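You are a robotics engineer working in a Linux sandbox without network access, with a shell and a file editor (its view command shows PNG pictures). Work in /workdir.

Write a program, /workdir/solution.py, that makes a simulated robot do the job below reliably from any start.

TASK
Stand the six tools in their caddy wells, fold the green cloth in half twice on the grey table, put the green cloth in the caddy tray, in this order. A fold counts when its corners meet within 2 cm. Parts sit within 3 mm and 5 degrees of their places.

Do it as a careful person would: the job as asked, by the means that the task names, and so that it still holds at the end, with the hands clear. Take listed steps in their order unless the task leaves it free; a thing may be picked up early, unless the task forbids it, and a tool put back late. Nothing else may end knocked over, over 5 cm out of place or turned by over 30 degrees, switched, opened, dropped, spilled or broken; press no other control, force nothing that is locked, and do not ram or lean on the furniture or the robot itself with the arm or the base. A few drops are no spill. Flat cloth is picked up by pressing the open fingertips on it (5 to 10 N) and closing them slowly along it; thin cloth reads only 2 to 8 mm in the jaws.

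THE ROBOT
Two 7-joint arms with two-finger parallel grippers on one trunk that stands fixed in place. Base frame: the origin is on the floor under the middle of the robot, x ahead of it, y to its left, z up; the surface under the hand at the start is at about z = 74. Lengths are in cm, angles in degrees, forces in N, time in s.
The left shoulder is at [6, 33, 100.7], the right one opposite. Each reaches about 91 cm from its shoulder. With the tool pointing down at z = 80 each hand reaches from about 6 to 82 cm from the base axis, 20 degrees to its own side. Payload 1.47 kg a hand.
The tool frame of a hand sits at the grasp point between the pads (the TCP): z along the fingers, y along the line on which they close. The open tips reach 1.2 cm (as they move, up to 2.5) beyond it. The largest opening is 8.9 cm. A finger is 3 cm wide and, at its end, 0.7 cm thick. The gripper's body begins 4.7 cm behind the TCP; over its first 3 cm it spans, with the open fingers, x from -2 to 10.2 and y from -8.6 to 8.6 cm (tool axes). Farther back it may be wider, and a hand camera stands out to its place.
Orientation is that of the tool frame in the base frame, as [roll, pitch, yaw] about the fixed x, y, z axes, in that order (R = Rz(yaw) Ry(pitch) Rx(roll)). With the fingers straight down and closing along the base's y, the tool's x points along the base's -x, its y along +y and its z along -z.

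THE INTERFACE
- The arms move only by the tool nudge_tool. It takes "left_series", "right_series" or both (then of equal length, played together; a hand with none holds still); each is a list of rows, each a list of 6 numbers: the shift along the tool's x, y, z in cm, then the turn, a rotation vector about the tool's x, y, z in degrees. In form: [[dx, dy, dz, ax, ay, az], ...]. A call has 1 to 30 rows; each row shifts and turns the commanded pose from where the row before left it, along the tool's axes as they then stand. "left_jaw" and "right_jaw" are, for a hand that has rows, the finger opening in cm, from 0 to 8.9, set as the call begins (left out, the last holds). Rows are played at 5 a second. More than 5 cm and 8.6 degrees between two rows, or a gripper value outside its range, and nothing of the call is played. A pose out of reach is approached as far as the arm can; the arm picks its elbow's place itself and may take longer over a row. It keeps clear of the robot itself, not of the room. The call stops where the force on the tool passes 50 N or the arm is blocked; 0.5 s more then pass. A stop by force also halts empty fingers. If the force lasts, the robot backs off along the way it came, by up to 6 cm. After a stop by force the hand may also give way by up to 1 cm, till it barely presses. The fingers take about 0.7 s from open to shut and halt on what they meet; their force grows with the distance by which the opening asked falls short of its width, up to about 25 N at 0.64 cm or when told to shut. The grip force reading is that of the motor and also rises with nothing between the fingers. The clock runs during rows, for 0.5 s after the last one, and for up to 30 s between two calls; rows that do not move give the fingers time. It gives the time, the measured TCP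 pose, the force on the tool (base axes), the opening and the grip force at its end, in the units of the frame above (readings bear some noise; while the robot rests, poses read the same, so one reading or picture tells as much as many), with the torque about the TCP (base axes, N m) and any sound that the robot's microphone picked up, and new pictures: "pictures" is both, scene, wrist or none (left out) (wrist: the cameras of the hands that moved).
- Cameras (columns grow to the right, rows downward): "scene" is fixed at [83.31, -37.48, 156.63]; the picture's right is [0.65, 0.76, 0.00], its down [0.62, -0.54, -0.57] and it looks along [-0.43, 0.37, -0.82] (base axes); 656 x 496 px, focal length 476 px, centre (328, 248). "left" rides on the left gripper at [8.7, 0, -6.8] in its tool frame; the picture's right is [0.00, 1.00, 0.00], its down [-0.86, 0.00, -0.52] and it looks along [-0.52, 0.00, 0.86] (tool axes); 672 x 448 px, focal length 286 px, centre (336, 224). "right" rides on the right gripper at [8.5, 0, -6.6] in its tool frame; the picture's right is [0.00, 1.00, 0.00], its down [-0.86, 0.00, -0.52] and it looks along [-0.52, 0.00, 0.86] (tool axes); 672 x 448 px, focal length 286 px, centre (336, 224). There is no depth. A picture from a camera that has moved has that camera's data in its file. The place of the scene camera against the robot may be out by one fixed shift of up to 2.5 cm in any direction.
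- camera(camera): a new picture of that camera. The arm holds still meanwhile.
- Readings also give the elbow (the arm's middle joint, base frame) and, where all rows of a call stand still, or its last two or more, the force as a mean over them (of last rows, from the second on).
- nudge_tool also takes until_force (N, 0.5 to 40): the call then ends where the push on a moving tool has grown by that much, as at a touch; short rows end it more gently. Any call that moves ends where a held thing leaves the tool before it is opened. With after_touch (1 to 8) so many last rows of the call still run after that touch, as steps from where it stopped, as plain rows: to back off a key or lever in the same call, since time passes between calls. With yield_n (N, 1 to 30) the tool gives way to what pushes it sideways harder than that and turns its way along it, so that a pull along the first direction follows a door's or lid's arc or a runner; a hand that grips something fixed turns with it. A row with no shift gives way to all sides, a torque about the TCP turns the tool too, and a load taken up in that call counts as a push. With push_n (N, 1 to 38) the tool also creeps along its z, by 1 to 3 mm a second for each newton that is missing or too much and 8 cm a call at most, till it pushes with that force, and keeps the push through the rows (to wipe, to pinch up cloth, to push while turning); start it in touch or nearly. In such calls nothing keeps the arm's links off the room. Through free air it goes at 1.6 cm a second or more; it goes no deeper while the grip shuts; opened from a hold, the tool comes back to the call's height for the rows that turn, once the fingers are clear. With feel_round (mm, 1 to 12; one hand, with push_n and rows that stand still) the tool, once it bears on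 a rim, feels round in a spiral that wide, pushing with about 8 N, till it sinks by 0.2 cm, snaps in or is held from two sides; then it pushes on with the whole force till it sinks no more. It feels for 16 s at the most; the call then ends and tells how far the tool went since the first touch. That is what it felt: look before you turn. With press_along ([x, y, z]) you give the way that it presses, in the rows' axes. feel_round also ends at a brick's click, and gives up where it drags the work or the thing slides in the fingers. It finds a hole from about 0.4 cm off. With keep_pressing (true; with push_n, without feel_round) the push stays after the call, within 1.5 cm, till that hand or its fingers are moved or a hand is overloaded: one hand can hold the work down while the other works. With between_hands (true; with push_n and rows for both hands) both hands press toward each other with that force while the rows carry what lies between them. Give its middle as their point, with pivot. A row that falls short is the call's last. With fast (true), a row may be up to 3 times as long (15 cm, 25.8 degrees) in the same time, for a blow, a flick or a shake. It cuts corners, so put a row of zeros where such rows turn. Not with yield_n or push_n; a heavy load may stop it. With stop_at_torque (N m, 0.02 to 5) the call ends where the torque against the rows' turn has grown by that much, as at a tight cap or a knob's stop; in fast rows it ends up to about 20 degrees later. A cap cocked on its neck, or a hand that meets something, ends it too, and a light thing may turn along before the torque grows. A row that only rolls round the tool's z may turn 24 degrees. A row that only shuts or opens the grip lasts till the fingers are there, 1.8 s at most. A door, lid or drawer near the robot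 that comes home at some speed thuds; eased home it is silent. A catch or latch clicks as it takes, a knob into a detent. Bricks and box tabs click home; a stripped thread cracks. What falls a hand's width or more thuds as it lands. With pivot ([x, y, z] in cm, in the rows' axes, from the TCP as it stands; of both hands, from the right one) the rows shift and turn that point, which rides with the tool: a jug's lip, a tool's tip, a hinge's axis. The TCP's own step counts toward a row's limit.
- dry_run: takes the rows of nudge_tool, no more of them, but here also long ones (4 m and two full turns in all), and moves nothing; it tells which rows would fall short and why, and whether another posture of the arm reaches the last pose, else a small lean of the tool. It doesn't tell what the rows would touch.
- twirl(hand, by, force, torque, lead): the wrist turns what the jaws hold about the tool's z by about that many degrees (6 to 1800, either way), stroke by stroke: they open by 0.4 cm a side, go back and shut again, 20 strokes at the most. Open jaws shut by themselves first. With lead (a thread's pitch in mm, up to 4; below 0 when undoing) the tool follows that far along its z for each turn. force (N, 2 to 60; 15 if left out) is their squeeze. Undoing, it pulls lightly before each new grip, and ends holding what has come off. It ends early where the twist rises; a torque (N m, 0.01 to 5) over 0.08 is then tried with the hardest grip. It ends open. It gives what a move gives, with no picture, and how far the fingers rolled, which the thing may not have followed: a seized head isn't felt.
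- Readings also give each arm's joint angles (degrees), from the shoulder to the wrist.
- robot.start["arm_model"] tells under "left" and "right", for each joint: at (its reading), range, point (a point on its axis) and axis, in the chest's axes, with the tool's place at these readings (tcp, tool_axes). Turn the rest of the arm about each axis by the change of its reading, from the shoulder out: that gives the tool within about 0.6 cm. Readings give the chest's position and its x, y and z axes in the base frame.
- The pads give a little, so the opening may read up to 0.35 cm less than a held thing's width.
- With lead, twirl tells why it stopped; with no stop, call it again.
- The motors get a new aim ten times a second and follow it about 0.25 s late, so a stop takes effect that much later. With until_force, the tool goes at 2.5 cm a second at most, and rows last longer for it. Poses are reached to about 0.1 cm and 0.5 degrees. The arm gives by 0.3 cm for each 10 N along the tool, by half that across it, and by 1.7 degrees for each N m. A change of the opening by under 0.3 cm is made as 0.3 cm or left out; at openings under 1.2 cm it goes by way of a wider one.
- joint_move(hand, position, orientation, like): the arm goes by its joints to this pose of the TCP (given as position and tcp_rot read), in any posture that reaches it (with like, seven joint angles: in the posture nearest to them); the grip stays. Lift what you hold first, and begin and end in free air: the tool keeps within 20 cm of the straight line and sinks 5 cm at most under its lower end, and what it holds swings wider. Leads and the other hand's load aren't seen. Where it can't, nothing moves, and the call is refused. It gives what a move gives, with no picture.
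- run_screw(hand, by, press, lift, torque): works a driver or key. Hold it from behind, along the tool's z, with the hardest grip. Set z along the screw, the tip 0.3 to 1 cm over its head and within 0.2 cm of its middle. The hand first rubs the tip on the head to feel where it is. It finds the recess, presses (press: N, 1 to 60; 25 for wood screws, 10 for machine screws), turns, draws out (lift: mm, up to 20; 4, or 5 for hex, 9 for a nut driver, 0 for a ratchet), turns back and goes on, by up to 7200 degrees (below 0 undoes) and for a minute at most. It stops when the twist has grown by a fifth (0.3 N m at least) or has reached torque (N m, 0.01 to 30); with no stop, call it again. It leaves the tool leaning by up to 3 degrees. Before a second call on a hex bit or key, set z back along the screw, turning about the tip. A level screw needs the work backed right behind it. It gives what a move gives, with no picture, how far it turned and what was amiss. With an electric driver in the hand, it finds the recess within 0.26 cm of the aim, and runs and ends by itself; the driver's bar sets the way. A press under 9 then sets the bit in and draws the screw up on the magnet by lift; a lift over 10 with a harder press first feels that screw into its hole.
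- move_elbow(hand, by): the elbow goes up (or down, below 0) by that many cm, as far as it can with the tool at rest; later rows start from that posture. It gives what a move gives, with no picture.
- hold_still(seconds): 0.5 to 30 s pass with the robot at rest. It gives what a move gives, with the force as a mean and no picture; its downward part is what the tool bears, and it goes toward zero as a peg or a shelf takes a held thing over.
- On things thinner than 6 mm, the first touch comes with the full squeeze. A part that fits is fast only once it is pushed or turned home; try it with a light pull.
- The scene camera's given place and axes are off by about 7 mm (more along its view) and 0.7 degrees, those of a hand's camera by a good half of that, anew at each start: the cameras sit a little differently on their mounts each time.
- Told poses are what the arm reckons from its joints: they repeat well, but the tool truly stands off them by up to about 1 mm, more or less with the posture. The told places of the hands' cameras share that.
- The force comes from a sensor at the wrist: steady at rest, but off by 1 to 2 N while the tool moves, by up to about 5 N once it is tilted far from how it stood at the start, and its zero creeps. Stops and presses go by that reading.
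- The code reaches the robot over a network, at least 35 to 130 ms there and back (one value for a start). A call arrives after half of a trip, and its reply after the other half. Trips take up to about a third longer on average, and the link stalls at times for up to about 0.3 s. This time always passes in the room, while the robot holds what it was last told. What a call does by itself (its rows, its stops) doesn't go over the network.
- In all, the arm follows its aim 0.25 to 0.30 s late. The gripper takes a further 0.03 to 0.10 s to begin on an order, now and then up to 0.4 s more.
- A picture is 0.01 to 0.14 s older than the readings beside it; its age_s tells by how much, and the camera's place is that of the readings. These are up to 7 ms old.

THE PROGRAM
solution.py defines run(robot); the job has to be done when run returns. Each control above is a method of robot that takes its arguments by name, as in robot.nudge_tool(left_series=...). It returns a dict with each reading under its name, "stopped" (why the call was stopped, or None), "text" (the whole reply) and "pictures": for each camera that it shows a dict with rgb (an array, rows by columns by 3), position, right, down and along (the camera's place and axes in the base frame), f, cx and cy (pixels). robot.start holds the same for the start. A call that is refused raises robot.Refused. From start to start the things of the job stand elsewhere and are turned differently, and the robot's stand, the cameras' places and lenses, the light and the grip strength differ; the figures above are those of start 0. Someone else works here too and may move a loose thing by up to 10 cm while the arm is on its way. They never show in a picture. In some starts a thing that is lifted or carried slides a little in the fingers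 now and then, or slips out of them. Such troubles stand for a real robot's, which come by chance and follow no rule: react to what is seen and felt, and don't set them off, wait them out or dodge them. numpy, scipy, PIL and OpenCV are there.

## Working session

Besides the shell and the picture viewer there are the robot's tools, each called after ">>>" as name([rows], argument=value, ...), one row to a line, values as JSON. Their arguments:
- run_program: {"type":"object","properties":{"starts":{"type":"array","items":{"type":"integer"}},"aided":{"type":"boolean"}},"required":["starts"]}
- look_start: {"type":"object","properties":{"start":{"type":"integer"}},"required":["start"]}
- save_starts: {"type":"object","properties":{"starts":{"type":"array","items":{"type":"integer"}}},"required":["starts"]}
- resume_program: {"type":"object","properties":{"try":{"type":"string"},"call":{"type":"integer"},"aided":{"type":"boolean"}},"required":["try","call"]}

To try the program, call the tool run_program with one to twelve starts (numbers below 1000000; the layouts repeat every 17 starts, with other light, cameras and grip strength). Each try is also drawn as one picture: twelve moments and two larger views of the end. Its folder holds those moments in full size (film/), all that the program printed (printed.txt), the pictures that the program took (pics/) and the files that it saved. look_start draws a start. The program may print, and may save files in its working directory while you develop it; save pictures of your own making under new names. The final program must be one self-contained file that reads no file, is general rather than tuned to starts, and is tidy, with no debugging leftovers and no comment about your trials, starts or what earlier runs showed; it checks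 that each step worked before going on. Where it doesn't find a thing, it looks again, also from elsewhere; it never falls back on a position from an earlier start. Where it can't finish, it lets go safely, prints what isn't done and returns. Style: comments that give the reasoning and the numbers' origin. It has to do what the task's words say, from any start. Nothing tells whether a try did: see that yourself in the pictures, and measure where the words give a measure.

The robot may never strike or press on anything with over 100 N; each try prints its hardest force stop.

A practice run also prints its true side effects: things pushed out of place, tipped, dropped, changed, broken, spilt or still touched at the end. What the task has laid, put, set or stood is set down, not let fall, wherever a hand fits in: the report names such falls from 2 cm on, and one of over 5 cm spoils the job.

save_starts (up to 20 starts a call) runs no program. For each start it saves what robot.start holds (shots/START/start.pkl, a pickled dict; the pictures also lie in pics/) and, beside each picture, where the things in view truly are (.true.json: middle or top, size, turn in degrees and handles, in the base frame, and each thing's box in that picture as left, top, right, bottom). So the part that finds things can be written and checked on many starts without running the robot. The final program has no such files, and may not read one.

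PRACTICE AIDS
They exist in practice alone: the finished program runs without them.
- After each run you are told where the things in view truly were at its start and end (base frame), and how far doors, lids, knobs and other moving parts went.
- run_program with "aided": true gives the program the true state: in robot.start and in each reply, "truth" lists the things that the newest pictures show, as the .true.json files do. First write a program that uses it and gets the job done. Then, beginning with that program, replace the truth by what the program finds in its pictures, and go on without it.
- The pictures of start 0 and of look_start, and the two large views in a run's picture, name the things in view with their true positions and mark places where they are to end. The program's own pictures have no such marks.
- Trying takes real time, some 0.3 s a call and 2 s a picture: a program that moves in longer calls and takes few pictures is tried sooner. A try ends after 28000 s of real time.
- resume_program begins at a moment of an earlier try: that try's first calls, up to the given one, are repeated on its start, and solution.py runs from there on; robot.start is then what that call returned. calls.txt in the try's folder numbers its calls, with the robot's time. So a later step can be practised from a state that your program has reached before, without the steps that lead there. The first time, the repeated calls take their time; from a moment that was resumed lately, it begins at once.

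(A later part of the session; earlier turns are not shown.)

View /workdir/viz/a.png

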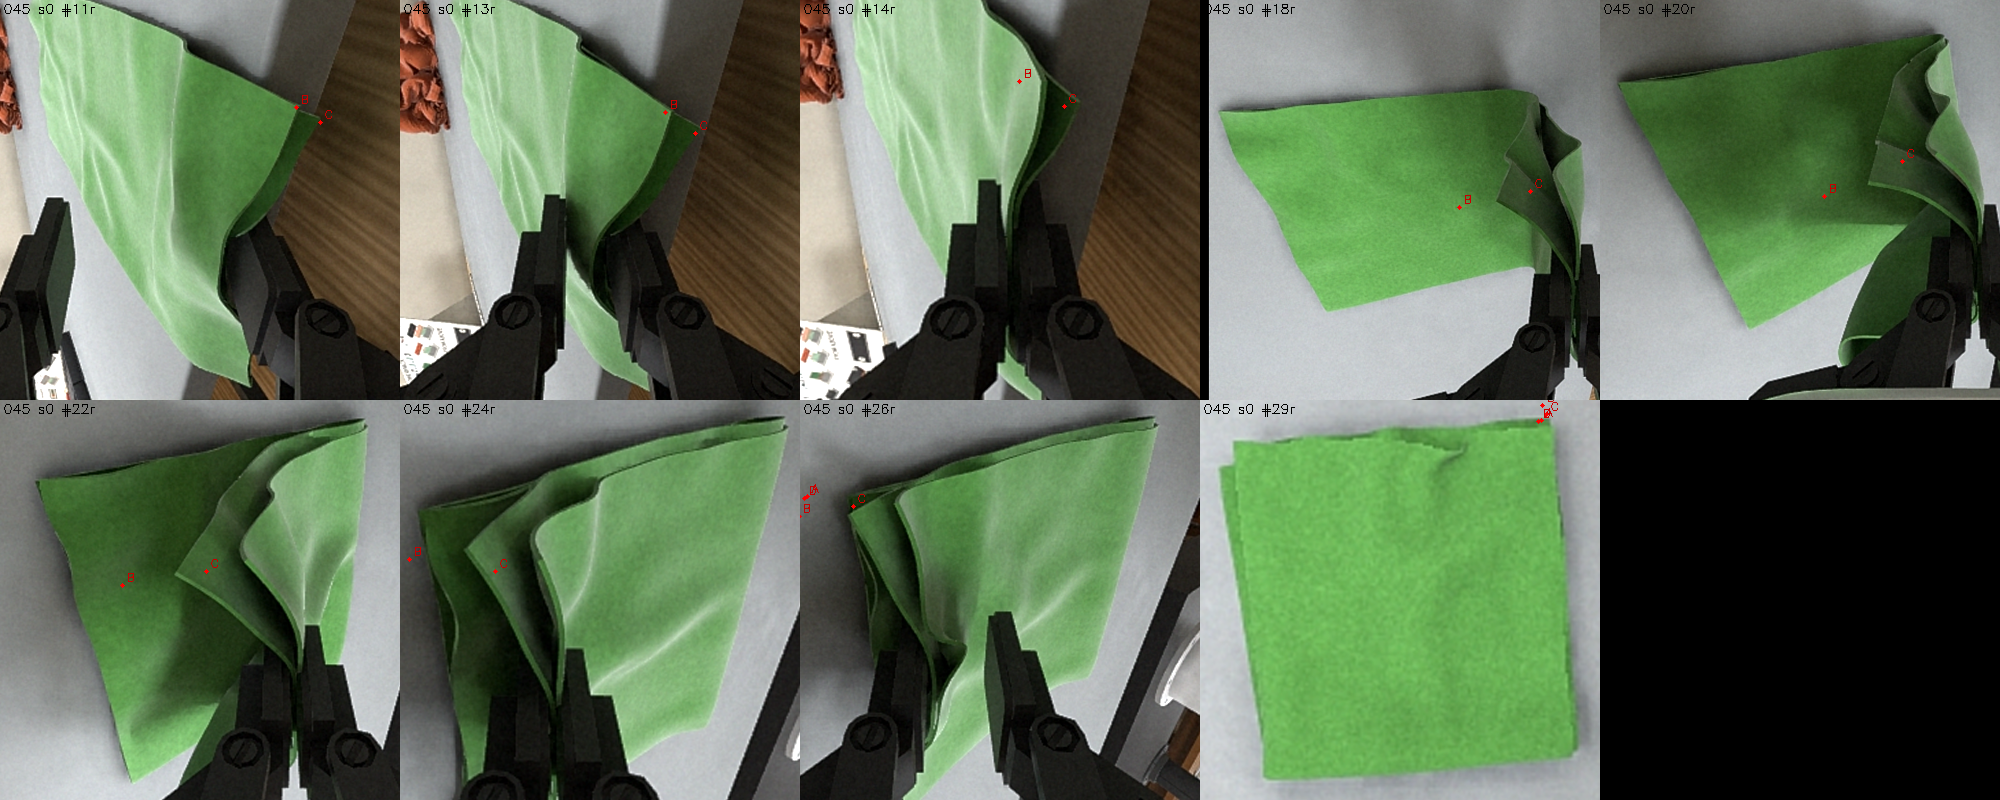

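```bash
cd /workdir && ls && wc -l src/*.py dev/*.py && cat dev/edge.py && cat dev/base1.py
```

```text
dev
pics
runs
shots
solution.py
src
src_014
src_025
src_029
src_036
start0
viz
   157 src/caddy.py
   580 src/cloth_do.py
   152 src/cloth_see.py
   231 src/motion.py
   225 src/tool_do.py
   179 src/tool_see.py
   111 src/view.py
   115 src/work.py
   124 dev/_main.py
   113 dev/_v.py
    89 dev/base0.py
    55 dev/base1.py
    11 dev/build.py
    19 dev/corners.py
    27 dev/crop.py
    29 dev/e1.py
    46 dev/e2.py
    50 dev/e3.py
    45 dev/e4.py
    32 dev/e5.py
    21 dev/ear.py
     4 dev/ed.py
    57 dev/edge.py
    77 dev/f2.py
    17 dev/flat.py
    65 dev/lam.py
    16 dev/lib.py
    88 dev/logger.py
    15 dev/m_all.py
    67 dev/m_catch.py
    17 dev/m_cloth.py
   120 dev/m_ear.py
    44 dev/m_exp.py
    84 dev/m_f2.py
   137 dev/m_sl.py
     7 dev/m_tools.py
    20 dev/mk.py
    49 dev/mock.py
    10 dev/mock2.py
     9 dev/overview.py
    25 dev/p1.py
    58 dev/p1f.py
    14 dev/p2.py
    47 dev/p3.py
   124 dev/p4.py
    36 dev/p4f.py
    58 dev/p5.py
    30 dev/p6.py
    23 dev/p7.py
    35 dev/plan.py
    13 dev/sheet.py
    29 dev/show.py
   122 dev/sl.py
    15 dev/t_cad.py
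    22 dev/t_cad2.py
    24 dev/t_col.py
    13 dev/t_f2.py
    78 dev/t_geo.py
    25 dev/t_geo2.py
    27 dev/t_hue.py
    19 dev/t_mid.py
    47 dev/t_out.py
    15 dev/t_plan.py
    25 dev/t_shape.py
    25 dev/t_survey.py
    25 dev/t_tool.py
    36 dev/t_tool2.py
    10 dev/t_tool3.py
    12 dev/t_tool4.py
    10 dev/t_tool5.py
    29 dev/t_tool6.py
    38 dev/t_well.py
    33 dev/top.py
   112 dev/x.py
    24 dev/zc.py
  4592 total
def jl(c, label): log('** joints', label, c.arms.reading['right_joint angles'], c.arms.reading['right_elbow'], c.arms.robot.n)
def tow(c, outline, point, way, goal, goal_way, opening=4.0):
    """press at the point, and slide and turn it"""
    hands, arms = c.hands, c.arms
    turn = wrap(heading(goal_way) - heading(way))
    best = max(((min(free_yaw('right', point, heading(way) + k)[1], free_yaw('right', goal, heading(way) + k + turn)[1]) - 500 * (abs(free_yaw('right', goal, heading(way) + k + turn)[0] - free_yaw('right', point, heading(way) + k)[0] - turn) > 1), k) for k in (0, 180)))
    yaw = free_yaw('right', point, heading(way) + best[1])[0]
    p = pose(point, TABLE, yaw)
    hands.touch_down({'right': p}, outline, opening); arms.stay(['right'], 1, push_n=4)
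    z = arms.pose('right')[2]
    arms.move(right=pose(goal, z, yaw + turn), step=1.2, turn=5, push_n=4)
    jl(c, 'towed'); hands.rise(['right'])
def face(c, point, u, yaw, lean=65, film=False):
    hands, arms = c.hands, c.arms
    def P(on, z, l, g=0): return pose(point + (on + g / 2 * np.cos(np.radians(l))) * u, TABLE + z + g / 2 * np.sin(np.radians(l)), yaw, l * u)
    c.place.go(right=c.place.way_to('right', P(8, 14, 10)), jaw=5.5)
    c.place.go(right=[P(0, 10, 40), P(-5, 2, lean, 5.5)], step=3); jl(c, 'leant')
    arms.move(right=[P(-5, -3.2, lean, 5.5), P(0, -3.2, lean, 5.5), P(0, 0, lean, 5.5)], step=1.2, until_force=4, look=film); jl(c, 'in ' + str(arms.pose('right')))
    for g in (3.5, 1.5, 0): arms.move(right=P(0, 0.1, lean, g), jaw=g, step=1.2, look=film and g < 2)
    hands.held = {'right': 4.5}; log('** gripped', arms.gap('right'))
def p1(c, outline, box, e=5.5, over=3.0, y=-58, lean=40, s_end=12.6, z_end=1.8, film=False, wide=2.0, comb=4):
    hands, arms = c.hands, c.arms; near = NEAR
    out = across(box.way); order(c, box, -out); rel(c, 'fold1')
    point = box.to_base((-box.length / 2 + e + 1, box.width / 2 - 7))
    tow(c, outline, point, out, np.array([near - over + 7, y + 1]), -AHEAD)
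    hands.where, c.fold_way = np.array([near + 13, y + 2]), -RIGHT
    outline, box = see(c); u = -across(box.way); c.u, c.v = u, -box.way; rel(c, 'towed')
    C = DEV_corners(c); corner = C[c.stack[:2], :2].mean(0); edge = corner - e * c.v
    log('** overhang', near - edge[0], heading(u))
    point = edge + (near - 0.4 - edge[0]) * u; depth = dist(point, edge)
    yaw = free_yaw('right', point + 15 * u, heading(c.v) + 180)[0]
    face(c, point, u, yaw, film=film)
    c.ref0 = DEV_corners(c)[c.stack[3]]; goal = DEV_corners(c)[c.stack[2:], :2].mean(0) - e * c.v
    L = CLOTH / 2; mid = goal - L * u; r = L - depth - 0.4
    def P(s, z, l): return pose(mid + s * u, TABLE + z, yaw, -l * u)
    path = [P(-0.9 * r, 0.35 * r, -45), P(-0.55 * r, 0.75 * r, -15), P(0, 0.97 * r, 20), P(0.5 * r, 0.83 * r, lean), P(0.82 * r, 0.52 * r, lean), P(r + s_end - 12.6, z_end, lean)]
    if film:
        for k, p in enumerate(path):
            hands.carry(right=p, step=2)
            if k > 1: shot(c, 'path%d' % k, k == 5)
    else:
        hands.carry(right=path, step=2, rest=1, look=True); rel(c, 'laid')
    jl(c, 'laid')
    arms.stay(['right'], jaw=wide); hands.held = {}
    if film: shot(c, 'open')
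    arms.move(right=arms.pose('right') + pose(comb * u, 0, 0), step=1.5)
    arms.move(right=[arms.pose('right') + pose((0, 0), 5, 0), pose(goal, CLEAR + 2, yaw)], step=3)
    hands.where = mid + L / 2 * u; c.folds, c.fold_way = 2, -u
    o, b = see(c); rel(c, 'fold2 %.1f %.1f' % (b.length, b.width))
    return o, b
def run(robot):
    global NEAR
    place, c = resumed(robot); c.folds, c.fold_way = 1, -AHEAD; c.hands.where = np.array([47, c.hands.line - 17])
    NEAR = 19 if place.table.near < 22 else 24; log('** near', place.table.near, place.table.left)
    try:
        o, box = see(c); o, box = p1(c, o, box, **VARIANT[0])
    except (Setback, GiveUp) as e: log('SETBACK', e); jl(c, 'end')
BIAS = 0.15; FOLD1 = (4.5, 8); SWAY = 2
def guarded(c, f, *a):
    try: return f(c, *a)
    except (ValueError, TypeError, IndexError, c.arms.robot.Refused) as e: log("SETBACK code", repr(e))
    except Setback as s:
        log('SETBACK', s); c.hands.release(); raise GiveUp('stop')
def close(c, hs, opening, push, step=0.75):
    c.arms.stay(hs, 2, push_n=push)
    for g in (*np.arange(opening - step, 1.4, -step), 0): c.arms.stay(hs, 1, jaw=g, push_n=push)
def turned(p, about, by, to):
    R = np.array([towards(by), across(towards(by))]).T
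    return pose(to + R @ (p[:2] - about), p[2], p[3] + by, R @ p[4:])
def layers(c, label, u=None):
    """true corners in the order of the stack, from the top, in (u: away from fold 2, v: away from fold 1)"""
    C = DEV_corners(c)[c.stack]; ref = C[1:3].mean(0); u, v = c.u, c.v
    log('**', label, *['%s(%.1f %.1f %.1f)' % ('ABCD'[k], (p - ref)[:2] @ u, (p - ref)[:2] @ v, p[2] - 74.1) for k, p in zip(c.stack, C)],
        'max', DEV_meet(c).split()[-1][:-1], 'g %.2f %.2f' % (c.arms.gap('left'), c.arms.gap('right')), c.arms.robot.n)
def pairs(c, label):
    C = DEV_corners(c); v = -c.fold_way
    log('**', label, *['%s(%.1f %.1f %.1f)' % ('ABCD'[t], (C[t] - C[b])[:2] @ across(v), (C[t] - C[b])[:2] @ v, C[t, 2] - 74.1) for t, b in c.pairs], c.arms.robot.n)
def to_fold1(c, n=7, allowed=1.3):
    c.allowed = allowed
    for k in range(n):
        o = c.hands.look(0); DEV_state(c, o, o.box(RIGHT)); C = DEV_corners(c)
        try:
            if (ends := c.middle_line(o)) is not None:
                line = ends[1] - ends[0]; a, b = (C[:, :2] - np.mean(ends, axis=0)) @ line, (C[:, :2] - np.mean(ends, axis=0)) @ across(line)
                c.pairs = [(int(np.argmax(s * a + b)), int(np.argmax(s * a - b))) for s in (-1, 1)]
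                log('** aim1', *['%.1f' % ((e - C[list(p), :2].mean(0)) @ across(unit(line))) for e, p in zip(ends, c.pairs)])
                c.fold_once(o, ends)
            elif k < n - 1: c.allowed += 0.2 * (o.area > 930); c.spreading.step(o)
        except Setback as s: log('SETBACK', s); c.hands.put_down()
        if c.folds: return True
def bare(robot):
    place = Workplace(Logged(robot)); place.find_caddy()
    for t in place.tools:
        tr = place.arms.robot.truth(t.name)
        if tr: t.foot = on_level(tr['centre'][:2], FLOOR)
    place.calibrate('right')
    c = ClothWork(place)
    c.rng = np.random.default_rng(int(abs(sum(robot.start['left_joint angles']) * 100 + sum(robot.start['right_position']) * 1000)))
    return c
def see(c):
    o = c.hands.look(c.folds); return o, o.box(c.fold_way)
def shot(c, label, both=False):
    c.arms.stay(['right'], 1, pictures='both' if both else 'wrist'); rel(c, label)
def rel(c, label):
    """corners from the top of the stack, along u (the carry) and v (toward the open edge), from the lowest"""
    C = DEV_corners(c)[c.stack]; ref = C[3]
    log('**', label, *['%s(%.1f %.1f %.1f)' % ('ABCD'[k], (p - ref)[:2] @ c.u, (p - ref)[:2] @ c.v, p[2] - 74.1) for k, p in zip(c.stack[:3], C)],
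        'ABCD'[c.stack[3]], 'moved (%.1f %.1f)' % ((ref - c.ref0)[:2] @ c.u, (ref - c.ref0)[:2] @ c.v), 'max', DEV_meet(c).split()[-1][:-1], 'g %.2f' % c.arms.gap('right'), c.arms.robot.n)
def order(c, box, u):
    C = DEV_corners(c); c.u, c.v = u, -box.way
    s = (C[:, :2] - box.middle) @ u; a, b = np.flatnonzero(s < 0), np.flatnonzero(s > 0)
    c.stack = [*a[np.argsort(C[a, 2])], *b[np.argsort(-C[b, 2])]]; c.ref0 = C[c.stack[3]]
```

```bash
cd /workdir && cat src/motion.py src/view.py
```

```text
import itertools

import cv2
import numpy as np
from scipy import ndimage
from scipy.optimize import least_squares, minimize
from scipy.spatial.transform import Rotation

# ---------------------------------------------------------------------------
# Moving the hands
#
# A pose is [x, y, z, yaw, lean_x, lean_y]: the place of the shut fingertips,
# the hand's turn about the vertical (0: camera toward the robot, fingers
# closing along y) and the degrees by which the fingers point toward +x and +y.
# ---------------------------------------------------------------------------

HANDS = ("left", "right")
SHOULDER = {"left": np.array([6.0, 33.0, 100.7]), "right": np.array([6.0, -33.0, 100.7])}
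SIDE = {"left": 1, "right": -1}
OTHER = {"left": "right", "right": "left"}
TIP = 2.5    # the shut fingertips lie this far beyond the TCP
OPEN = 8.9   # the largest opening


class Setback(Exception):
    """An attempt failed; it's worth a new look and another one."""


class GiveUp(Exception):
    """A step can't be finished; the text says why."""


def unit(v):
    v = np.asarray(v, float)
    return v / (np.linalg.norm(v) + 1e-12)


def heading(v):
    return np.degrees(np.arctan2(v[1], v[0]))


def towards(degrees):
    return np.array([np.cos(np.radians(degrees)), np.sin(np.radians(degrees))])


def across(v):
    """v turned a quarter to the left."""
    return np.array([-v[1], v[0]])


def wrap(degrees, period=360.0):
    return (degrees + period / 2) % period - period / 2


def dist(a, b):
    return float(np.linalg.norm(np.asarray(a) - np.asarray(b)))


def pose(xy, z, yaw, lean=(0.0, 0.0)):
    return np.array([xy[0], xy[1], z, yaw, lean[0], lean[1]], float)


def at_height(p, z):
    return pose(p, z, p[3], p[4:])


def axes(p):
    """The tool's axes (columns) at a pose."""
    lean = Rotation.from_rotvec([p[5], -p[4], 0.0], degrees=True)
    return (lean * Rotation.from_euler("z", p[3], degrees=True)).as_matrix() @ np.diag([-1.0, 1.0, -1.0])


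def wrist(p):
    """From the arm model: the wrist lies 24.7 cm behind the TCP."""
    return p[:3] - (TIP + 24.7) * axes(p)[:, 2]


def reach_left_over(hand, p):
    """How much farther (cm) the arm could stretch at this pose.

    The wrist's joint stands 7.6 cm off the tool's axis and comes at most 64.9 cm from the shoulder.
    """
    z = axes(p)[:, 2]
    to_shoulder = SHOULDER[hand] - wrist(p)
    along = to_shoulder @ z
    return 64.9 - np.hypot(along, np.linalg.norm(to_shoulder - along * z) - 7.6)


def free_yaw(hand, xy, yaw):
    """The yaw, give or take full turns, as the last joint can do it, and its room (degrees).

    That joint is at its stop where the camera points back along the arm.
    """
    arm = heading(np.asarray(xy[:2]) - SHOULDER[hand][:2])
    turn = (SIDE[hand] * (yaw - arm)) % 360
    return arm + SIDE[hand] * turn, 180 - abs(turn - 180)


def in_reach(hand, p, spare=2.5):
    """The pose, leant no more than the arm needs to get there.

    Nearer than 24 cm to the shoulder the wrist would straighten out and might flip over.
    """
    outward = unit(p[:2] - SHOULDER[hand][:2]) * (1 if reach_left_over(hand, p) < spare else -1)
    for lean in range(0, 42, 2):
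        q = pose(p, p[2], p[3], p[4:] + lean * outward)
        if reach_left_over(hand, q) >= spare and dist(wrist(q), SHOULDER[hand]) >= 24:
            break
    return q


def finger_tips(opening):
    """How far the fingertips lie beyond the TCP: the fingers swing back as they open."""
    return np.interp(opening, (2, 4, 6, OPEN), (TIP, 2.4, 2.1, 1.2))


def hand_boxes(opening):
    """Boxes round one half of the hand, in tool axes from the shut fingertips: (least, most).

    Finger, its root, its knuckle, the body with the camera, and the wrist.
    """
    half, tip = opening / 2, finger_tips(opening) - TIP
    return np.array([[(-1.5, half, -7), (1.5, half + 1.3, tip)],
                     [(-1.7, half, -7), (1.7, half + 2.5, tip - 3.6)],
                     [(-2.0, half, -7), (2.0, half + 4.1, tip - 5.2)],
                     [(-2.0, 0, -30), (10.2, 5.0, -7)],
                     [(-5.0, 0, -30), (5.0, 5.0, -10)]])


def hand_clearance(p, opening, balls):
    """The least distance from the hand to the balls (x, y, z, radius)."""
    local = (balls[:, :3] - p[:3]) @ axes(p)
    local[:, 1] = np.abs(local[:, 1])
    boxes = hand_boxes(opening)[:, :, None]
    outside = np.maximum(np.maximum(boxes[:, 0] - local, local - boxes[:, 1]), 0)
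    return np.min(np.linalg.norm(outside, axis=2) - balls[:, 3], initial=9.0)


def aimed(target, z, yaw, tilt=0.0, off=14.0):
    """The pose, with the fingertips at z, whose camera sees the target `off` degrees from the tool's axis."""
    p = pose((0, 0), z, yaw, -tilt * towards(yaw))
    camera = axes(p) @ (8.6, 0, -6.7 - TIP)
    ray = axes(p) @ (-np.sin(np.radians(off)), 0, np.cos(np.radians(off)))
    p[:2] = np.asarray(target[:2]) - camera[:2] - ray[:2] * (target[2] - z - camera[2]) / ray[2]
    return p


class Arms:
    """Both arms, moved by poses in the base frame."""

    def __init__(self, robot):
        self.robot = robot
        self.reading = robot.start

    def call(self, control, **arguments):
        self.reading = getattr(self.robot, control)(**arguments)
        return self.reading

    def tool_axes(self, hand):
        return Rotation.from_euler("xyz", self.reading[hand + "_tcp_rot"], degrees=True).as_matrix()

    def tcp(self, hand):
        return np.array(self.reading[hand + "_position"], float)

    def gap(self, hand):
        return self.reading[hand + "_finger_gap"]

    def force(self, hand):
        return np.array(self.reading[hand + "_force"], float)

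    def pose(self, hand):
        R = self.tool_axes(hand)
        lean = unit(R[:2, 2]) * np.degrees(np.arccos(np.clip(-R[2, 2], -1, 1)))
        upright = Rotation.from_rotvec([-lean[1], lean[0], 0.0], degrees=True).as_matrix() @ R
        # The last joint reads 180 less than the hand's turn against the arm, which tells the full turns.
        tip = self.tcp(hand) + TIP * R[:, 2]
        arm = heading(tip[:2] - SHOULDER[hand][:2])
        rough = arm + SIDE[hand] * (self.reading[hand + "_joint angles"][6] + 180)
        return pose(tip, tip[2], rough + wrap(heading(-upright[:2, 0]) - rough), lean)

    def move(self, step=4.0, turn=8.0, jaw=None, rest=0, look=False, **options):
        """Take the hands (left=, right=: a pose or a list of poses) along their ways together.

        A row is at most `step` cm and `turn` degrees long; `rest` rows stand
        still at the end. Returns whether the move ran to its end.
        """
        ways = {h: np.vstack([self.pose(h), options.pop(h)]) for h in HANDS if h in options}
        legs = np.max([self._leg_rows(way, step, turn) for way in ways.values()], axis=0)
        marks = np.r_[0.0, np.cumsum(np.maximum(legs, 1e-3))]
        count = int(np.ceil(marks[-1]))
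        times = np.linspace(0, marks[-1], count + 1)
        if step > 1.5 and "until_force" not in options:
            # A short first and last row keep held things from swinging and the arm from lagging.
            count += 1
            times = np.r_[0.0, (np.arange(1, count) - 0.5) / (count - 1), 1.0] * marks[-1]
        rows = {}
        for hand, way in ways.items():
            poses = np.column_stack([np.interp(times, marks, column) for column in way.T])
            rows[hand] = [self._row(a, b) for a, b in zip(poses, poses[1:])] + [[0.0] * 6] * rest
        for first in range(0, count + rest, 30):
            arguments = dict(options)
            for hand in rows:
                arguments[hand + "_series"] = rows[hand][first:first + 30]
                opening = jaw.get(hand) if isinstance(jaw, dict) else jaw
                if opening is not None and first == 0:
                    arguments[hand + "_jaw"] = float(opening)
            if look and first + 30 >= count + rest:
                arguments["pictures"] = "wrist"
            if self.call("nudge_tool", **arguments)["stopped"]:
                return False
        return True

    def stay(self, hands, rows=1, jaw=None, **options):
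        """Rows that stand still: for the fingers, for pressing or for a mean of the force."""
        for hand in hands:
            options[hand + "_series"] = [[0.0] * 6] * rows
            if jaw is not None:
                options[hand + "_jaw"] = float(jaw)
        return not self.call("nudge_tool", **options)["stopped"]

    @staticmethod
    def _leg_rows(way, step, turn):
        change = np.diff(way, axis=0)
        angle = np.abs(change[:, 3]) + np.linalg.norm(change[:, 4:], axis=1)
        return np.maximum(np.linalg.norm(change[:, :3], axis=1) / step, angle / turn)

    @staticmethod
    def _row(a, b):
        Ra, Rb = axes(a), axes(b)
        shift = Ra.T @ ((b[:3] - TIP * Rb[:, 2]) - (a[:3] - TIP * Ra[:, 2]))
        return [float(v) for v in np.r_[shift, Rotation.from_matrix(Ra.T @ Rb).as_rotvec(degrees=True)]]


# ---------------------------------------------------------------------------
# Pictures
# ---------------------------------------------------------------------------

TABLE = 74.0  # the level of the grey table's top


def on_level(xy, z):
    xy = np.asarray(xy, float)
    return np.concatenate([xy, np.full(xy.shape[:-1] + (1,), z)], axis=-1)


def sample(image, pixels):
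    """The image's values at (column, row) places of any shape."""
    flat = np.clip(pixels.reshape(-1, 2), -2, 4000).astype(np.float32)
    padded = np.zeros((-len(flat) % 1024 + len(flat), 2), np.float32)
    padded[:len(flat)] = flat
    values = cv2.remap(image, padded.reshape(-1, 1024, 2), None, cv2.INTER_LINEAR, borderMode=cv2.BORDER_REPLICATE)
    return values.reshape(-1, *image.shape[2:])[:len(flat)].reshape(pixels.shape[:-1] + image.shape[2:])


class View:
    """One picture of a hand camera, balanced so that the grey table reads about (1, 1, 1)."""

    def __init__(self, picture, mount=np.zeros(6)):
        self.told_origin = np.array(picture["position"], float)
        self.told_axes = np.column_stack([picture["right"], picture["down"], picture["along"]])
        self.set_mount(mount)
        self.focal = picture["f"]
        self.centre = np.array([picture["cx"], picture["cy"]]) - 0.5
        rgb = picture["rgb"].astype(np.float32)
        self.size = np.array(rgb.shape[1::-1])

        # The greys ahead of the robot's own dark base (x > 25) are the table's and the caddy's.
        some = rgb[::4, ::4]
        ahead = self.on_plane(4 * np.indices(some.shape[:2])[::-1].transpose(1, 2, 0), TABLE)[..., 0] > 25
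        grey = some[ahead & (np.ptp(some, axis=2) < 0.32 * some.max(axis=2)) & (some.max(axis=2) > 45)]
        if len(grey) < 100:
            grey = np.full((1, 3), 140.0)
        self.rgb = rgb / np.float32(np.median(grey / grey[:, 1:2], axis=0) * np.percentile(grey[:, 1], 80))
        self.shade = cv2.GaussianBlur(np.log(self.rgb.mean(axis=2) + 0.08), (0, 0), 0.7)
        self.maps = {}
        self.clear = np.ones(rgb.shape[:2], np.float32)  # 0 where the hand's own fingers are

    def hide_fingers(self, tips, tool_axes, opening):
        for box, side in itertools.product(hand_boxes(opening)[:3], (1, -1)):
            corners = np.array(list(itertools.product(*box.T))) * (1, side, 1) + (0, -0.1 * side, 0.1)
            outline = np.clip(self.pixels(tips + corners @ tool_axes.T), -3000, 3000)
            cv2.fillConvexPoly(self.clear, cv2.convexHull(outline.astype(np.int32)), 0.0)

    def set_mount(self, mount):
        """Correct the camera's told place by a shift (cm) and a turn (degrees) in its own axes."""
        self.origin = self.told_origin + self.told_axes @ mount[:3]
        self.axes = self.told_axes @ Rotation.from_rotvec(mount[3:], degrees=True).as_matrix()

    def pixels(self, points):
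        local = (np.asarray(points) - self.origin) @ self.axes
        return self.centre + self.focal * local[..., :2] / np.maximum(local[..., 2:], 1e-3)

    def on_plane(self, pixels, z):
        """Where the pixels' rays meet the level z, as x, y."""
        flat = (np.asarray(pixels, float) - self.centre) / self.focal
        rays = flat @ self.axes[:, :2].T + self.axes[:, 2]
        return self.origin[:2] + rays[..., :2] * (z - self.origin[2]) / np.minimum(rays[..., 2:], -1e-3)

    def inside(self, pixels, margin=2):
        return np.all((pixels >= margin) & (pixels <= self.size - 1 - margin), axis=-1)


def strongest_step(image, pixels, normals, within):
    """Where the image rises most steeply along each normal, `within` pixels either way, and how steeply."""
    offsets = np.arange(-within - 0.5, within + 0.75, 0.5)
    line = sample(image, pixels[:, None] + offsets[:, None] * normals[:, None])
    slope = line[:, 2:] - line[:, :-2]
    peak = np.clip(np.argmax(slope, axis=1), 1, slope.shape[1] - 2)
    before, at, after = (slope[np.arange(len(peak)), peak + k] for k in (-1, 0, 1))
    fine = np.clip((before - after) / np.minimum(2 * (before - 2 * at + after), -1e-6), -1, 1)
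    found = pixels + (offsets[peak + 1] + 0.5 * fine)[:, None] * normals
    return found, np.where((at >= before) & (at >= after), at, 0.0)


class Table:
    """The grey table's near and left edges, which run along the base's axes, from all views so far."""

    def __init__(self):
        self.xs, self.ys = np.arange(10, 60, 0.5), np.arange(-50, 55, 0.5)
        self.cells = np.stack(np.meshgrid(self.xs, self.ys, indexing="ij"), axis=-1)
        self.seen, self.grey = np.zeros((2,) + self.cells.shape[:2])
        self.near = self.left = None

    def add(self, view, caddy):
        pixels = view.pixels(on_level(self.cells, TABLE))
        rgb = sample(cv2.blur(view.rgb, (3, 3)), pixels)
        bright = rgb.max(axis=2)
        # The caddy and the cloth hide the table; the floor and the bench are wood, the robot's base is dark.
        seen = view.inside(pixels) & (sample(view.clear, pixels) > 0.5) & (caddy.outside(self.cells) > 1.5)
        seen &= rgb[..., 1] < 1.15 * rgb[..., ::2].max(axis=2)
        self.seen += seen
        self.grey += seen & (np.ptp(rgb, axis=2) < 0.17 * bright) & (bright > 0.6)
        # Each edge is where it parts the grey cells from the others best.
        surplus = np.sign(2 * self.grey - self.seen)
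        self.left = self.ys[np.argmax(np.cumsum(surplus[self.xs > 28].sum(axis=0)))]
        self.left = max(self.left, caddy.corners()[:, 1].max())  # the caddy may stand flush with that edge
        self.near = self.xs[np.argmin(np.cumsum(surplus[:, self.ys < self.left].sum(axis=1)))] + 0.5

    def inside(self, xy):
        """How far the points lie inside these two edges."""
        xy = np.asarray(xy, float)
        return np.minimum(xy[..., 0] - self.near, self.left - xy[..., 1])
```

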